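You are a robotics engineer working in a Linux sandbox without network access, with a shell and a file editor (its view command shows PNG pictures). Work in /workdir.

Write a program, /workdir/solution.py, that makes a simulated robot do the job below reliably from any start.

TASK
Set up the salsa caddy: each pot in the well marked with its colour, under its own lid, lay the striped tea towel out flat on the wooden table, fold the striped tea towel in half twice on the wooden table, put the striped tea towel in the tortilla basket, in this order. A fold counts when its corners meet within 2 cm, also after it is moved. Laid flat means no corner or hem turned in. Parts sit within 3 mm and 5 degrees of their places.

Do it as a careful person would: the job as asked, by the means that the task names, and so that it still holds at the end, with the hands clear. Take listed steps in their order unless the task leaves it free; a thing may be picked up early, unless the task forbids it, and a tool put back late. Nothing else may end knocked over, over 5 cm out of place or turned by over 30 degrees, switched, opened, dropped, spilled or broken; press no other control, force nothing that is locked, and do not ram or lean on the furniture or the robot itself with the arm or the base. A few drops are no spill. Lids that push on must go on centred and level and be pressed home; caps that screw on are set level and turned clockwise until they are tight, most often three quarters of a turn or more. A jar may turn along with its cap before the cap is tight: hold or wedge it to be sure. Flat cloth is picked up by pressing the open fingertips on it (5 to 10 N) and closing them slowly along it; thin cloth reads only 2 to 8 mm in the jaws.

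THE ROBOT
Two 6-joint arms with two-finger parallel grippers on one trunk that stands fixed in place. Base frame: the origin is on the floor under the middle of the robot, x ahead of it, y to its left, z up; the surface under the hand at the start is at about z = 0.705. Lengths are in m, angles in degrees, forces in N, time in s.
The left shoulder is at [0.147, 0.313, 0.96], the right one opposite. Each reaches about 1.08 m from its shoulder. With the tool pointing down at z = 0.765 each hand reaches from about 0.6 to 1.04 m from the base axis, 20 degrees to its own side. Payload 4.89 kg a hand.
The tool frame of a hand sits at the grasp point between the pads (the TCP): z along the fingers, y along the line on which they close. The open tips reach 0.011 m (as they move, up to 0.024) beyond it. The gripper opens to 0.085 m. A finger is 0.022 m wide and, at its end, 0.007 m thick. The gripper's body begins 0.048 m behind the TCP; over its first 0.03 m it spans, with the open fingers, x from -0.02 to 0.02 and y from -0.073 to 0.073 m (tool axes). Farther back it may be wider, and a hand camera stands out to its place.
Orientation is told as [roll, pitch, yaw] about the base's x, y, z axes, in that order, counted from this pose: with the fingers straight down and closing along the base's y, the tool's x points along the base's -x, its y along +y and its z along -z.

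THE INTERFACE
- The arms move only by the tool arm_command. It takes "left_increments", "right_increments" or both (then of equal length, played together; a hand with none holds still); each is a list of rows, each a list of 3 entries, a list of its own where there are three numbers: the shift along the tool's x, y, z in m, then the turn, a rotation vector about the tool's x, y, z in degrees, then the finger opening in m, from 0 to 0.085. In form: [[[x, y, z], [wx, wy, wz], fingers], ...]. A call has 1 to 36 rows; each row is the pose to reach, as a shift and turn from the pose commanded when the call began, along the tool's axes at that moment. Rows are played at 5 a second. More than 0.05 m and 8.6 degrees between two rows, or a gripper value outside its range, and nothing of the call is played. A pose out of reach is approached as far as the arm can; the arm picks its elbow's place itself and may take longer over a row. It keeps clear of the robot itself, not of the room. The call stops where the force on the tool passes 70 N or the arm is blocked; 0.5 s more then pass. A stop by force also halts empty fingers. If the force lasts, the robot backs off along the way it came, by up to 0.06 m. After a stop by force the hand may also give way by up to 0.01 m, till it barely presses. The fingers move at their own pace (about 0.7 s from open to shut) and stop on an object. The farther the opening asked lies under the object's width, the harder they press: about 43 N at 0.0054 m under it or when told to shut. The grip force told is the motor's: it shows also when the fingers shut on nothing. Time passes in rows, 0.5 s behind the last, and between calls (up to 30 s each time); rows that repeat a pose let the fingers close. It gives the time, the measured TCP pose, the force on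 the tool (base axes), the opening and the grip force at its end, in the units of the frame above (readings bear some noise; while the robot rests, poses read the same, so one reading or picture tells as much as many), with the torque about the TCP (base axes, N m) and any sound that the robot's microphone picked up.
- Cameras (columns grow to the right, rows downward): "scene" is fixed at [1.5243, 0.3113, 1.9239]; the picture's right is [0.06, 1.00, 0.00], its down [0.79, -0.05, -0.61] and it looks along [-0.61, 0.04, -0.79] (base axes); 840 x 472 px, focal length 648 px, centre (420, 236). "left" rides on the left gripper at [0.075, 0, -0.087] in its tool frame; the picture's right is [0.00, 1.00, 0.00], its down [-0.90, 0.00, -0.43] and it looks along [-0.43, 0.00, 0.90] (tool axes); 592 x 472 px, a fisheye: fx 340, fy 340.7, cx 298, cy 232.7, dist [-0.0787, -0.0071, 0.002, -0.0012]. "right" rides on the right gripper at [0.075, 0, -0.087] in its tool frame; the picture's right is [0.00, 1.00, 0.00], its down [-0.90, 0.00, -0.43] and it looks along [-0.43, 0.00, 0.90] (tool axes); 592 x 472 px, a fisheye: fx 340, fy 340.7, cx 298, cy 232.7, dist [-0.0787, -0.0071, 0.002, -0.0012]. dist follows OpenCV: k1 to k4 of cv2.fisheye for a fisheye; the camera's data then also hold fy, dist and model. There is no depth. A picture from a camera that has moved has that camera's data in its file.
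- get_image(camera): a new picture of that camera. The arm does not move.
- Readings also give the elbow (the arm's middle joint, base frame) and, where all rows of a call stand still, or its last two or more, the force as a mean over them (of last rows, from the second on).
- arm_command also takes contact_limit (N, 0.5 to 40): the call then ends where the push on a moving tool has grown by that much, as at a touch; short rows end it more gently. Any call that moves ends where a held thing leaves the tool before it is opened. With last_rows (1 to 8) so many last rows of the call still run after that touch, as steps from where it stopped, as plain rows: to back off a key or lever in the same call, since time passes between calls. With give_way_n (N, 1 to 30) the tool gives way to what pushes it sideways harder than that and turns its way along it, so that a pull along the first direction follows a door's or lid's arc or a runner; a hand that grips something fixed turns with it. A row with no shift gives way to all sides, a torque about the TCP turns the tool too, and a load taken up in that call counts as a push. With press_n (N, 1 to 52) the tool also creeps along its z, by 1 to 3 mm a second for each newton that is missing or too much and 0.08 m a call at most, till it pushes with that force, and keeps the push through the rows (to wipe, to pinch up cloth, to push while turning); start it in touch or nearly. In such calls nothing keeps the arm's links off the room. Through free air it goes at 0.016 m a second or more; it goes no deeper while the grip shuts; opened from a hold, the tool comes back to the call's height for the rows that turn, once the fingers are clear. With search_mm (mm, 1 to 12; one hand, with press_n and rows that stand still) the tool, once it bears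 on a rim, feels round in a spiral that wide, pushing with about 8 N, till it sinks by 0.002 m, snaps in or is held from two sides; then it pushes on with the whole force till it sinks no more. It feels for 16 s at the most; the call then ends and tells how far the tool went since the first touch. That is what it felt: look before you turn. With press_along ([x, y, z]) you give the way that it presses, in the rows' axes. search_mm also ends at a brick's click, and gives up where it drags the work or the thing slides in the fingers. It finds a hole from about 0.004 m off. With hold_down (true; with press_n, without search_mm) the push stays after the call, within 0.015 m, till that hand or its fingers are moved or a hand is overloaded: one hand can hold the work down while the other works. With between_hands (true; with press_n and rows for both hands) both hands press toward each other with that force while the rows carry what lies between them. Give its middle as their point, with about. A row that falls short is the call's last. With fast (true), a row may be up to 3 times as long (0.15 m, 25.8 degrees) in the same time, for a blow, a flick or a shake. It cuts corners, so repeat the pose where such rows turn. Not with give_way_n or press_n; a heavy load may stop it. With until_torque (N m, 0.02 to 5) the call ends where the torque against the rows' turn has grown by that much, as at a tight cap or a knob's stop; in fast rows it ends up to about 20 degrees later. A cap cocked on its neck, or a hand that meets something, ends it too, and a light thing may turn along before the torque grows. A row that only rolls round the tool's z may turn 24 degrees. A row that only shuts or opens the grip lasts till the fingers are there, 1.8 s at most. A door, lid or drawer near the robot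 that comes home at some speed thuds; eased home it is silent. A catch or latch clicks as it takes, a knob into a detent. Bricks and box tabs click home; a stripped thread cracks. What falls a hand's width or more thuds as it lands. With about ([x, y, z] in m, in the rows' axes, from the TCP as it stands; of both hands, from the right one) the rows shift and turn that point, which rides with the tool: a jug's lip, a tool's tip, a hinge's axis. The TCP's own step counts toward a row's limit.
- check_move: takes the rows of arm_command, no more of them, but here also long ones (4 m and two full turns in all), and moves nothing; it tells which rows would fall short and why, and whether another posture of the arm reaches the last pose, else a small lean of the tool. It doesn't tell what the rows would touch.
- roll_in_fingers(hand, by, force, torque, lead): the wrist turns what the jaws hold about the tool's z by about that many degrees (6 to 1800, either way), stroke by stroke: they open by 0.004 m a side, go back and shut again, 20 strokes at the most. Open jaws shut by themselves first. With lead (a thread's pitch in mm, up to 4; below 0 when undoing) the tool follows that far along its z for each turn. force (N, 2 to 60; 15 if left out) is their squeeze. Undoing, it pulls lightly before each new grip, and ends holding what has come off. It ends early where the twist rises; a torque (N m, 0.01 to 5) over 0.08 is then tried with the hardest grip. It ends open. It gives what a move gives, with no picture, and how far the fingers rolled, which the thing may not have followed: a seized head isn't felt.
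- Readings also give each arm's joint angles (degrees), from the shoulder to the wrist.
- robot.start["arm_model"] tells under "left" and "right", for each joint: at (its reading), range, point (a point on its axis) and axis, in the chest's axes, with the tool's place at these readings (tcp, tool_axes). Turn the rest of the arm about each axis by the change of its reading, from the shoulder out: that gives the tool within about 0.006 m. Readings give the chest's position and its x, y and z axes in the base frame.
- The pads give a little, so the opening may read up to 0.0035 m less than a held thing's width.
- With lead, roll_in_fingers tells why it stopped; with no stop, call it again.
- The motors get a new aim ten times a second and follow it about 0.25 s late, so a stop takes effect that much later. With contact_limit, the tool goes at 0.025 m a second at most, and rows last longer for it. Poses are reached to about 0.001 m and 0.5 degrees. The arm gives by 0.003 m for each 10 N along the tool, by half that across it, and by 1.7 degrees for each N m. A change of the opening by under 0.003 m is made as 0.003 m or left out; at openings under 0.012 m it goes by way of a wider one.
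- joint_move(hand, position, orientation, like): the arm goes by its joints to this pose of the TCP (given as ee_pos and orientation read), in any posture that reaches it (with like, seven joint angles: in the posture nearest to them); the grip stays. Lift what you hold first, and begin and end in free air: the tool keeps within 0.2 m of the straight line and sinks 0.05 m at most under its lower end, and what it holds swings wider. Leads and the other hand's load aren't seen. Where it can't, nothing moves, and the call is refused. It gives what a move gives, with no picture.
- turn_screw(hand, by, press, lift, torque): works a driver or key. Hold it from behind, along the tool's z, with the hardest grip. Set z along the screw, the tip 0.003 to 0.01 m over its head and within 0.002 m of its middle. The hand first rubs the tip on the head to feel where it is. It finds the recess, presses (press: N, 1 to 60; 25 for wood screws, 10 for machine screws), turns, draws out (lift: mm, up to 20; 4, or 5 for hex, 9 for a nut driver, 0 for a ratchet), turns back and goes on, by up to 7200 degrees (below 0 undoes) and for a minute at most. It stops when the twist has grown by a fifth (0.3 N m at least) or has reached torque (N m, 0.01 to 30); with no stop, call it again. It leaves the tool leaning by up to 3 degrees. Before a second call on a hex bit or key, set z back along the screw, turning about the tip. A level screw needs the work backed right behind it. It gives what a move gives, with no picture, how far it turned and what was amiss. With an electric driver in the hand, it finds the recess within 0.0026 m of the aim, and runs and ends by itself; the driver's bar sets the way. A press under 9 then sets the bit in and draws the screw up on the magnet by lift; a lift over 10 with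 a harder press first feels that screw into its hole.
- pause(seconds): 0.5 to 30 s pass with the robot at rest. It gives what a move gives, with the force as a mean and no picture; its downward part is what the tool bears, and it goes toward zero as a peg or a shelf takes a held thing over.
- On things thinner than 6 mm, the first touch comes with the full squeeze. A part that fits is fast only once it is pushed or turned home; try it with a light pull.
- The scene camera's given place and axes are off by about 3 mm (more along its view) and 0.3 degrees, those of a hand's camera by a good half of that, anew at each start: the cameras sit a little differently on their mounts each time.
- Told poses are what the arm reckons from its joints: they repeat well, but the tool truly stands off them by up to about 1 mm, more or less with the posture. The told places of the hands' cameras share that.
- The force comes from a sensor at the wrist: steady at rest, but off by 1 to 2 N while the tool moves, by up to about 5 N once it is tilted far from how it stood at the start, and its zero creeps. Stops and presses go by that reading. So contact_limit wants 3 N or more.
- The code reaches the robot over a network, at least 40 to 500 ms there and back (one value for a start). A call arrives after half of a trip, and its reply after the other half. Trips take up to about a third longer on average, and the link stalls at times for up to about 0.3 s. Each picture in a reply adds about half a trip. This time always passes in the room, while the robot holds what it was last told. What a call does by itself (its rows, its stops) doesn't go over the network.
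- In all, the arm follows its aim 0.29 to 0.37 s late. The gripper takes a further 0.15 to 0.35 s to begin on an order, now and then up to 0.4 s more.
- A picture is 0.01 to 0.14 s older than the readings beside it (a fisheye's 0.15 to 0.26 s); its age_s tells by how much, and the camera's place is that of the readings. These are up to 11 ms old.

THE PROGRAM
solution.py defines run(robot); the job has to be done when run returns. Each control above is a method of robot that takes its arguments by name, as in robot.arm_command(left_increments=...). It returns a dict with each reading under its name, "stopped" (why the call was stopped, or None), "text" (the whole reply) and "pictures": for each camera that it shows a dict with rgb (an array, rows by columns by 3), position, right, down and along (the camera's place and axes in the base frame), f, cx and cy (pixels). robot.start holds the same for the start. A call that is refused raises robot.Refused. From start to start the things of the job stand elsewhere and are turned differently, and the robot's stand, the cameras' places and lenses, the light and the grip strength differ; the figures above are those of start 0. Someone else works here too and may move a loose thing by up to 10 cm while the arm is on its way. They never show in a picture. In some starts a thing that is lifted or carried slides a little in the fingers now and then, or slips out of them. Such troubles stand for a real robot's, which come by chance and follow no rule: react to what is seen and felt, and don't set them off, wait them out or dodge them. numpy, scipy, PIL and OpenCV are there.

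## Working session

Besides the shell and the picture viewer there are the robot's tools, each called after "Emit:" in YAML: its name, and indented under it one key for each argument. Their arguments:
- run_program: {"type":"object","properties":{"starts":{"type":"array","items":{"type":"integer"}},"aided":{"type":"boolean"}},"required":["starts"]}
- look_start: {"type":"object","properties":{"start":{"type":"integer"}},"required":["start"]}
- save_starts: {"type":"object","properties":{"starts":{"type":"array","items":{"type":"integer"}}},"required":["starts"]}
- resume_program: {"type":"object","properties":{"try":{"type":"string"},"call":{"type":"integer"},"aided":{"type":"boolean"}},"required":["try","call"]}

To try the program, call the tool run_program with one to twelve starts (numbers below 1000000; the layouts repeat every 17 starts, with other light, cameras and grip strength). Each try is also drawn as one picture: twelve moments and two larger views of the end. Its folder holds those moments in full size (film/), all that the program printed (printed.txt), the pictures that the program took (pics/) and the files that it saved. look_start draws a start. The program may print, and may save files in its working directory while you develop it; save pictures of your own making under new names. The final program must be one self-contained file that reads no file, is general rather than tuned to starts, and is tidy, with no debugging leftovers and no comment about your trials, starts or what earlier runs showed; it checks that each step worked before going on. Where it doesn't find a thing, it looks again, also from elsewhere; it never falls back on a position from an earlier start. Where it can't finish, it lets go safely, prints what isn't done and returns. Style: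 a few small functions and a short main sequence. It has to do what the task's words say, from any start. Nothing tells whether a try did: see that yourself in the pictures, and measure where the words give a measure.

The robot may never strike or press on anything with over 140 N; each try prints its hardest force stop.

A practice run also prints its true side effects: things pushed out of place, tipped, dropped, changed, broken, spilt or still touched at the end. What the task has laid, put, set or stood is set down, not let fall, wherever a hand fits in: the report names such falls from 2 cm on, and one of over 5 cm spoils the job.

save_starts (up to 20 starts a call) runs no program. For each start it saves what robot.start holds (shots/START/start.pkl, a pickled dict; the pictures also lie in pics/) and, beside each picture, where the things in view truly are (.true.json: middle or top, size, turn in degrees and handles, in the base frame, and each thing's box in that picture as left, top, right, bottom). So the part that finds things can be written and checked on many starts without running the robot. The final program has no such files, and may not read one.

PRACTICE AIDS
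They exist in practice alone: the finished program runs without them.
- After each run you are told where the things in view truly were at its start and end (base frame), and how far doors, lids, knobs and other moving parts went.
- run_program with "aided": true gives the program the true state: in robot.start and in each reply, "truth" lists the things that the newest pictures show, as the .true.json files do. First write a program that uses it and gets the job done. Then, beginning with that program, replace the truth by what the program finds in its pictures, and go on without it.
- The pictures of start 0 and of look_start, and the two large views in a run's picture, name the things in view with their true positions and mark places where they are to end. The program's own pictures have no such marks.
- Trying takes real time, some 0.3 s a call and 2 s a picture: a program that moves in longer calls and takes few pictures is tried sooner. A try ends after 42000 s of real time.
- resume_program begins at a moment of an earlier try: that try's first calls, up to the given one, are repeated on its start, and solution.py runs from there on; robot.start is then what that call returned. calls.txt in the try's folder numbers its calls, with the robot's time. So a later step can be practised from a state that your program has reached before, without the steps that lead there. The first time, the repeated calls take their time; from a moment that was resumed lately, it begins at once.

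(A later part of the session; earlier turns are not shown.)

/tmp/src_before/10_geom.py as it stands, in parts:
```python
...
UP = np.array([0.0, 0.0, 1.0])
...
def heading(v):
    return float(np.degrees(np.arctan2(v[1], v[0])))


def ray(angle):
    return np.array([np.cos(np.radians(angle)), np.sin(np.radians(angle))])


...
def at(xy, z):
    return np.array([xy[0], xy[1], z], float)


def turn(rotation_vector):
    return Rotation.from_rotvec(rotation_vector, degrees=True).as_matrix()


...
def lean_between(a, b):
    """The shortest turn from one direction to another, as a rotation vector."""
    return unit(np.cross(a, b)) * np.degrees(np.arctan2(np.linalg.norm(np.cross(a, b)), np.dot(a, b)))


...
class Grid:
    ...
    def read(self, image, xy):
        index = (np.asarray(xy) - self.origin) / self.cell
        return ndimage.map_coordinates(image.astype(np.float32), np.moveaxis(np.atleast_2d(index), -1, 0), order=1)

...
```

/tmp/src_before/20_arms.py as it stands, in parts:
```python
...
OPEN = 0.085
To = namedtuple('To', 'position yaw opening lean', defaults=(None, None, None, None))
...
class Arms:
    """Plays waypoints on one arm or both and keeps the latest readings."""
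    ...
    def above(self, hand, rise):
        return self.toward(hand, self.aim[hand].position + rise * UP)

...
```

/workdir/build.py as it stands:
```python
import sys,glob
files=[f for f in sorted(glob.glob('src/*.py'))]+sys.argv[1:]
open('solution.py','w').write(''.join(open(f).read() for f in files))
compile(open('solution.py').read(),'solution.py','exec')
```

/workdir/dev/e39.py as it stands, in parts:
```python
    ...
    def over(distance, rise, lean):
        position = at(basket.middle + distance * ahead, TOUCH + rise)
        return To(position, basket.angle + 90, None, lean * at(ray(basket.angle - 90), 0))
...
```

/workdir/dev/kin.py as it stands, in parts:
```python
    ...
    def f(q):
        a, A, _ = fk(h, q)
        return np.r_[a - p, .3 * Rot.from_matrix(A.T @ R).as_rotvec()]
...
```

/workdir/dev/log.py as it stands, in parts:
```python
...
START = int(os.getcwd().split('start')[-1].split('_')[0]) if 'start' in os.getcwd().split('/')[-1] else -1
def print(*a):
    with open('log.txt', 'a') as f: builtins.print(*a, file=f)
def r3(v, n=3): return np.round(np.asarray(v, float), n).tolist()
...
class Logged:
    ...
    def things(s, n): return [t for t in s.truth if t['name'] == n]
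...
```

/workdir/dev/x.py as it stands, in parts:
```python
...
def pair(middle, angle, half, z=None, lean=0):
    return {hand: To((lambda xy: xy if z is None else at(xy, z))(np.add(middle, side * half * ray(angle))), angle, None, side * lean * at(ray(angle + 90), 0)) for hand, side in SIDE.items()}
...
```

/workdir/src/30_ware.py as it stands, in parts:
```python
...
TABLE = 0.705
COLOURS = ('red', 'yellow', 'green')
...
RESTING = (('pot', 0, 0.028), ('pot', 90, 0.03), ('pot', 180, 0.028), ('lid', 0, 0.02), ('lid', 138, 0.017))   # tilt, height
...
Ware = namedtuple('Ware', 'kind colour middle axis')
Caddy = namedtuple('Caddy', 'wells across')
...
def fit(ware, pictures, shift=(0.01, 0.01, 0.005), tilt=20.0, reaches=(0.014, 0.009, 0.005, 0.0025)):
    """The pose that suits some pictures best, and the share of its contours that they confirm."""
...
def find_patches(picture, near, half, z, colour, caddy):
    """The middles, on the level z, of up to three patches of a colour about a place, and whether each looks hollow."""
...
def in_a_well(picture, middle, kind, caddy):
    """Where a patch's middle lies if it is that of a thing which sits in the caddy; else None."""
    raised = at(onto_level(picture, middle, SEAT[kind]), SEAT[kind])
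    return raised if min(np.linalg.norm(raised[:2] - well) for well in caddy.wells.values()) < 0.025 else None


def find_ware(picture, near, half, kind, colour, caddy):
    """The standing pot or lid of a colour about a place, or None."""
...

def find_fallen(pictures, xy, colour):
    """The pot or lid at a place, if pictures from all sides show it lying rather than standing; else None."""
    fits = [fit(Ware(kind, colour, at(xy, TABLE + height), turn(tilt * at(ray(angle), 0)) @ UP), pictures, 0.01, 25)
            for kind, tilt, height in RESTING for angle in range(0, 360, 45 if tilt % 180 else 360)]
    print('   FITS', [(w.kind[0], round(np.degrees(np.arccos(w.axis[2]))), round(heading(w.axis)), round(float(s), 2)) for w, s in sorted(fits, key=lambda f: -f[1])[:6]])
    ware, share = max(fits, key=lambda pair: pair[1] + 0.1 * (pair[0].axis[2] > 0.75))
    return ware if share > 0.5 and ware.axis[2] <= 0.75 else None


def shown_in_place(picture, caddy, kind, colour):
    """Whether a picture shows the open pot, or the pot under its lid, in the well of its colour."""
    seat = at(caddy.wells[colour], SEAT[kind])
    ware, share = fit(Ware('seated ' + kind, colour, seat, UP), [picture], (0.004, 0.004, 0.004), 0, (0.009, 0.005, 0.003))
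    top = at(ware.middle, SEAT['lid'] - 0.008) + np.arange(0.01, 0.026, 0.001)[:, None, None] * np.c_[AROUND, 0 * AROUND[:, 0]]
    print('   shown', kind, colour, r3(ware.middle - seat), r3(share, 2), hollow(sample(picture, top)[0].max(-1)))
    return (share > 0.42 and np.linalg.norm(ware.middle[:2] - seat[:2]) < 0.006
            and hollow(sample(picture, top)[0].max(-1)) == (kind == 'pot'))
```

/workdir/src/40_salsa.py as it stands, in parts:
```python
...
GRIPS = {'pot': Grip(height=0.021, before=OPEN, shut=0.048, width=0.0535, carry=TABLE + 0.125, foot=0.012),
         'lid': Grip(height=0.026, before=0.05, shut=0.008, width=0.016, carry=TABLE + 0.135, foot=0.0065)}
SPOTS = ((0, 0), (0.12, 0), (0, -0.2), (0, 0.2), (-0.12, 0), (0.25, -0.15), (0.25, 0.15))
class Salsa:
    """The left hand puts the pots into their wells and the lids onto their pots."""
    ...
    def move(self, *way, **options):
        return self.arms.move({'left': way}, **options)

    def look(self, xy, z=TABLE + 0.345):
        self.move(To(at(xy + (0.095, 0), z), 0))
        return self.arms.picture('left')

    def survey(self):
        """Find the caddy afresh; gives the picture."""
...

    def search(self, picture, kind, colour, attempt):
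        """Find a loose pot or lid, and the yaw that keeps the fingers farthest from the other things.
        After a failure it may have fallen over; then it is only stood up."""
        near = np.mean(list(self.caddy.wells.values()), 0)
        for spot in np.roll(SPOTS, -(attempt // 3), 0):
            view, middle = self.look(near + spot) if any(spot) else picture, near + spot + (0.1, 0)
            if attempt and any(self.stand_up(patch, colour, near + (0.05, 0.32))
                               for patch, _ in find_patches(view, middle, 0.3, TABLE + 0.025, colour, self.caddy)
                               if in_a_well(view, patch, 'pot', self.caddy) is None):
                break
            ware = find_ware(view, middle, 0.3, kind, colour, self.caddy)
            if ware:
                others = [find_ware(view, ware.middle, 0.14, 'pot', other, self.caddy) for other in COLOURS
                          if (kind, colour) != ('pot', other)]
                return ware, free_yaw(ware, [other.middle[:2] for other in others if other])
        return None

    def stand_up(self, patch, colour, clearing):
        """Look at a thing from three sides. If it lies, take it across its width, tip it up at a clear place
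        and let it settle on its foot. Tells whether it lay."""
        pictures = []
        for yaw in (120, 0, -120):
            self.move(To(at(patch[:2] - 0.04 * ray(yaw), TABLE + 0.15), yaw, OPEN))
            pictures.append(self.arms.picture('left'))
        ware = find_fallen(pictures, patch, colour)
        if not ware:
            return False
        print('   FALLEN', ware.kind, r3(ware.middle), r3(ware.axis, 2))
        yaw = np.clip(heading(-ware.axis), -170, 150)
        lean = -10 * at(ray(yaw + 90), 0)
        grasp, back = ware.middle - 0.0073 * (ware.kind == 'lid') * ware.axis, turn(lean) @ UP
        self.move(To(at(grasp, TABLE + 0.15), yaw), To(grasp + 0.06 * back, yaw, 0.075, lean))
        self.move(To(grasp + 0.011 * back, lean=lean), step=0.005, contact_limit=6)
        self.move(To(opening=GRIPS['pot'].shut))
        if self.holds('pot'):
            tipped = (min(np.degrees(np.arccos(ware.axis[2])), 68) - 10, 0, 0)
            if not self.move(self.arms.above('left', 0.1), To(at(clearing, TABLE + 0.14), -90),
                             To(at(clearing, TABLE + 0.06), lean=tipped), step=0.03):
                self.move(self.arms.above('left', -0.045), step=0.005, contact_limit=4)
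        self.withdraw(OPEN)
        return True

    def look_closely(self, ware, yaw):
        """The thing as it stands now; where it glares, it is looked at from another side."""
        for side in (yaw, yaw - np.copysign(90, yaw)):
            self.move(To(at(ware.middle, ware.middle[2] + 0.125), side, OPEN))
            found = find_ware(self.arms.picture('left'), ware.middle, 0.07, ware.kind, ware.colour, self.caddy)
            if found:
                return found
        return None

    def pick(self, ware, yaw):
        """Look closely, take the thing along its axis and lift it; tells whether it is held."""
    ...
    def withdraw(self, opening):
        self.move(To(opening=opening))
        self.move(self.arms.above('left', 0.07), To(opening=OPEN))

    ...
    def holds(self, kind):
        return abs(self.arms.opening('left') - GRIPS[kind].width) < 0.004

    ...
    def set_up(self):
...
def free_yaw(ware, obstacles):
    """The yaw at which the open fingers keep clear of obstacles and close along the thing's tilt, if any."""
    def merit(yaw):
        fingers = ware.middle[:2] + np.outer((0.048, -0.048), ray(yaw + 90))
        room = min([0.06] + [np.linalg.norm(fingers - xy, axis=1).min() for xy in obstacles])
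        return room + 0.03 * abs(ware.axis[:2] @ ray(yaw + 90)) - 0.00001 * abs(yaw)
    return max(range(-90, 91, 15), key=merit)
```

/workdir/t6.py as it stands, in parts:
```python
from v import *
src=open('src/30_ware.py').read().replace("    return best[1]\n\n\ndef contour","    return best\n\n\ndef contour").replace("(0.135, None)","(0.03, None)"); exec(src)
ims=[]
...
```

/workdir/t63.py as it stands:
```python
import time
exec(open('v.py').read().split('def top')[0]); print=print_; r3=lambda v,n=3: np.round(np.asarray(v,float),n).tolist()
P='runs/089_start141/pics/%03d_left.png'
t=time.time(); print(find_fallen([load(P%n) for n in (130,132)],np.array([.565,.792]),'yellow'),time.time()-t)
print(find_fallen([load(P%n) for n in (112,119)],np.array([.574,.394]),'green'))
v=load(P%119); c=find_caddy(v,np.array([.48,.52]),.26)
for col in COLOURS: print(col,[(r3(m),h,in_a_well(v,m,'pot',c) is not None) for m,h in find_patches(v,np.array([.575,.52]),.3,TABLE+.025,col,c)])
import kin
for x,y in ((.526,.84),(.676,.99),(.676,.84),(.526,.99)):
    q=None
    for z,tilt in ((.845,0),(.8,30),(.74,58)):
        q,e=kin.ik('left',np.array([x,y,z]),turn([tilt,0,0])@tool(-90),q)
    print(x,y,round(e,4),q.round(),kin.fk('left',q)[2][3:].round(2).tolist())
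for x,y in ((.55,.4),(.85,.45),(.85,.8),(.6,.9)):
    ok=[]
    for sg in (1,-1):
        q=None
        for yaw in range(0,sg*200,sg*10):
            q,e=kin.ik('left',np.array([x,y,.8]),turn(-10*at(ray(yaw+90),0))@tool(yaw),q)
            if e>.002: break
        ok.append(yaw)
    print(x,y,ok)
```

```bash
cd /workdir; python3 - <<'E'
p='src/30_ware.py'; s=open(p).read()
old=s[s.index('def find_fallen'):s.index('def shown_in_place')]
new='''def tilt_of(ware):
    return np.linalg.norm(lean_between(UP, ware.axis))


def find_fallen(pictures, xy, colour):
    """The pot or lid at a place, if pictures from all sides show it lying rather than standing; else None."""
    found = [(None, 0.45)]
    for kind, tilt, height in RESTING:
        for angle in range(0, 360, 45 if tilt % 180 else 360):
            ware, share = fit(Ware(kind, colour, at(xy, TABLE + height), turn(tilt * at(ray(angle), 0)) @ UP), pictures, 0.01, 25)
            if abs(tilt_of(ware) - tilt) < 30:
                found.append((ware, share) if tilt else (None, share + 0.03))
    print('   FITS', [(w and (w.kind[0], round(tilt_of(w)), round(heading(w.axis))), round(float(s), 2)) for w, s in sorted(found, key=lambda f: -f[1])])
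    return max(found, key=lambda pair: pair[1])[0]


'''
s=s.replace(old,new); open(p,'w').write(s)
p='src/40_salsa.py'; s=open(p).read()
old=s[s.index('    def search'):s.index('    def look_closely')]
new='''    def search(self, picture, kind, colour, attempt):
        """Find a loose pot or lid, and the yaw that keeps the fingers farthest from the other things.
        After a failure it may have fallen over; then it is only stood up."""
        near = np.mean(list(self.caddy.wells.values()), 0)
        for spot in np.roll(SPOTS, -(attempt // 3), 0):
            view, middle = self.look(near + spot) if any(spot) else picture, near + spot + (0.1, 0)
            for patch, _ in find_patches(view, middle, 0.3, TABLE + 0.025, colour, self.caddy) if attempt else ():
                fallen = in_a_well(view, patch, 'pot', self.caddy) is None and self.examine(patch[:2], colour)
                if fallen:
                    return self.stand_up(fallen, near + (0.05, 0.29))
            ware = find_ware(view, middle, 0.3, kind, colour, self.caddy)
            if ware:
                others = [find_ware(view, ware.middle, 0.14, 'pot', other, self.caddy) for other in COLOURS
                          if (kind, colour) != ('pot', other)]
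                return ware, free_yaw(ware, [other.middle[:2] for other in others if other])
        return None

    def examine(self, xy, colour):
        """Look at a thing from three sides; gives it if it has fallen over."""
        pictures = []
        for yaw in (-110, 10, 130):
            self.move(To(at(xy - 0.04 * ray(yaw), TABLE + 0.15), yaw, OPEN))
            pictures.append(self.arms.picture('left'))
        return find_fallen(pictures, xy, colour)

    def stand_up(self, ware, clearing):
        """Take a fallen thing across its width, tip it up at a clear place and let it settle on its foot."""
        print('   FALLEN', ware.kind, r3(ware.middle), r3(ware.axis, 2))
        yaw = min(range(-135, 176, 5), key=lambda yaw: ware.axis[:2] @ ray(yaw))
        lean = -10 * at(ray(yaw + 90), 0)
        grasp, back = ware.middle - 0.0073 * (ware.kind == 'lid') * ware.axis, turn(lean) @ UP
        self.move(To(at(grasp, TABLE + 0.15), yaw), To(grasp + 0.06 * back, yaw, 0.075, lean))
        self.move(To(grasp + 0.011 * back, lean=lean), step=0.005, contact_limit=6)
        self.move(To(opening=GRIPS['pot'].shut))
        if self.holds('pot') and not self.move(self.arms.above('left', 0.1), To(at(clearing, TABLE + 0.13), 135),
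                                               To(at(clearing, TABLE + 0.06), lean=58 * at(ray(225), 0)), step=0.03):
            self.move(self.arms.above('left', -0.045), step=0.005, contact_limit=4)
        self.withdraw(OPEN)

'''
s=s.replace(old,new); open(p,'w').write(s)
E
cat > dev/e70.py <<'E'

LIMIT = 1500
def ware_truth(robot): return [(t['name'][6], r3(t['centre']), t['tilt']) for t in robot.truth if t['name'] in ('salsa pot', 'salsa lid') and t['tilt'] > 30]
def topple(robot, salsa, rng):
    arms = salsa.arms; kind, colour = ('pot', 'lid')[START % 2], COLOURS[START // 2 % 3]
    for attempt in range(3):
        found = salsa.search(salsa.survey(), kind, colour, 0)
        if found and salsa.pick(*found): break
    near = np.mean(list(salsa.caddy.wells.values()), 0); spot = near + (0.08, 0.22)
    if kind == 'pot':
        salsa.move(To(at(spot, 0.85), 135), To(at(spot, TABLE + 0.06), lean=63 * at(ray(225), 0)), step=0.03)
    else:
        salsa.move(To(at(spot, 0.87), 60), To(at(spot, 0.86), lean=100 * at(ray(240), 0)), step=0.03)
    salsa.move(To(opening=OPEN), To(), To()); salsa.move(arms.above('left', 0.06), To(at(spot, 0.92), 0))
    picture = salsa.survey(); builtins.print(kind, 'toppled', ware_truth(robot))
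    if START // 2 % 3:
        for t in ware_truth(robot):
            ware = salsa.examine(np.array(t[1][:2]), colour)
            if not ware: builtins.print('not seen fallen'); continue
            yaw = min(range(-135, 176, 5), key=lambda yaw: ware.axis[:2] @ ray(yaw)); grasp = ware.middle - 0.0073 * (ware.kind == 'lid') * ware.axis
            salsa.move(To(at(grasp, TABLE + 0.15), yaw), To(grasp + 0.06 * UP, yaw, 0.075))
            salsa.move(To(grasp + 0.011 * UP), step=0.005, contact_limit=6); salsa.move(To(opening=0.048))
            goal = salsa.origin[:2] + rng.uniform(-0.01, 0.01, 2); yaw = rng.uniform(-130, 175)
            salsa.move(arms.above('left', 0.1), To(at(goal, TABLE + 0.13), yaw), To(at(goal, TABLE + 0.06)), step=0.03)
            salsa.move(arms.above('left', -0.045), step=0.005, contact_limit=3); salsa.withdraw(0.07)
            salsa.survey(); builtins.print('shuffled', round(yaw), ware_truth(robot))
def run(robot):
    robot = Logged(robot); arms = Arms(robot)
    up = Salsa.stand_up
    def stand_up(self, ware, clearing):
        up(self, ware, clearing); self.look(clearing); builtins.print('#%d' % robot.n, 'stood', ware.kind, round(tilt_of(ware)), round(heading(ware.axis)), ware_truth(robot))
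    Salsa.stand_up = stand_up
    try:
        arms.move({'right': [To([0.45, -0.25, 1.1], 0)], 'left': [To([0.575, 0.58, 1.05], 0)]})
        salsa = Salsa(arms); topple(robot, salsa, np.random.default_rng(START))
        salsa.set_up(); builtins.print('DONE', robot.n)
    except (GiveUp, TimeUp) as e: builtins.print('STOP', e, robot.n)
E
python3 build.py dev/log.py dev/e70.py && python3 chk.py; python3 t63.py 2>&1 | head -4 | cut -c1-300; cat chk.py | head -20
```

```text
undefined: set()
   FITS [(('l', 143, -80), 0.78), (('l', 143, -80), 0.77), (('l', 143, -80), 0.76), (('l', 143, -80), 0.75), (('l', 143, -80), 0.74), (('l', 143, -80), 0.73), (None, 0.45), (('l', 128, 47), 0.45), (('p', 105, 177), 0.33), (None, 0.31), (('p', 175, -4), 0.25), (('p', 83, -4), 0.24), (('p', 98, 44), 0
Ware(kind='lid', colour='yellow', middle=array([0.56437308, 0.79017334, 0.71741462]), axis=array([ 0.10636117, -0.59116696, -0.79950543])) 2.5076215267181396
   FITS [(None, 0.76), (('l', 160, 94), 0.58), (('l', 159, 85), 0.57), (('l', 160, 94), 0.57), (('l', 161, 96), 0.54), (('l', 120, -69), 0.53), (('l', 120, -70), 0.53), (('l', 120, -69), 0.52), (None, 0.45), (('l', 140, 60), 0.39), (('p', 84, 12), 0.36), (('p', 166, 133), 0.31), (('p', 110, 167), 0.
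None
import re
s=open('/workdir/solution.py').read()
import ast,builtins
t=ast.parse(s); names={n.id for n in ast.walk(t) if isinstance(n,ast.Name) and isinstance(n.ctx,ast.Load)}
defs={n.id for n in ast.walk(t) if isinstance(n,ast.Name) and isinstance(n.ctx,ast.Store)}|{n.name for n in ast.walk(t) if isinstance(n,(ast.FunctionDef,ast.ClassDef))}|{a.arg for n in ast.walk(t) if isinstance(n,ast.arguments) for a in n.args+n.kwonlyargs+[x for x in (n.vararg,n.kwarg) if x]}|{(a.asname or a.name) for n in ast.walk(t) if isinstance(n,(ast.Import,ast.ImportFrom)) for a in n.names}|{n.name for n in ast.walk(t) if isinstance(n,ast.ExceptHandler)}
print('undefined:',names-defs-set(dir(builtins)))
```

```bash
cd /workdir; cat > /tmp/smoke70.py <<'E'

def run(robot):
    robot = Logged(robot); arms = Arms(robot); salsa = Salsa(arms); salsa.caddy = Caddy({c: np.array([.6, .5 + .07 * i]) for i, c in enumerate(COLOURS)}, ray(0))
    Salsa.holds = lambda s, k: True; Salsa.survey = lambda s: arms.picture('left'); Salsa.search = lambda s, *a: (Ware('pot', 'red', at((.8, .5), .73), UP), 0); Salsa.look_closely = lambda s, w, y: w
    salsa.examine(np.array([.8, .6]), 'red')
    for a in (0, 90, 180, 270): salsa.stand_up(Ware('lid', 'red', at((.8, .6), .72), turn(138 * at(ray(a), 0)) @ UP), np.array([.675, .86]))
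    Salsa.pick = lambda s, *a: True
    global START
    for START in (0, 1): topple(robot, salsa, np.random.default_rng(0))
E
python3 build.py dev/log.py dev/e70.py /tmp/smoke70.py && python3 mock.py 0; python3 build.py dev/log.py dev/e70.py
```

```text
pot toppled []
lid toppled []
ok, t 101
```

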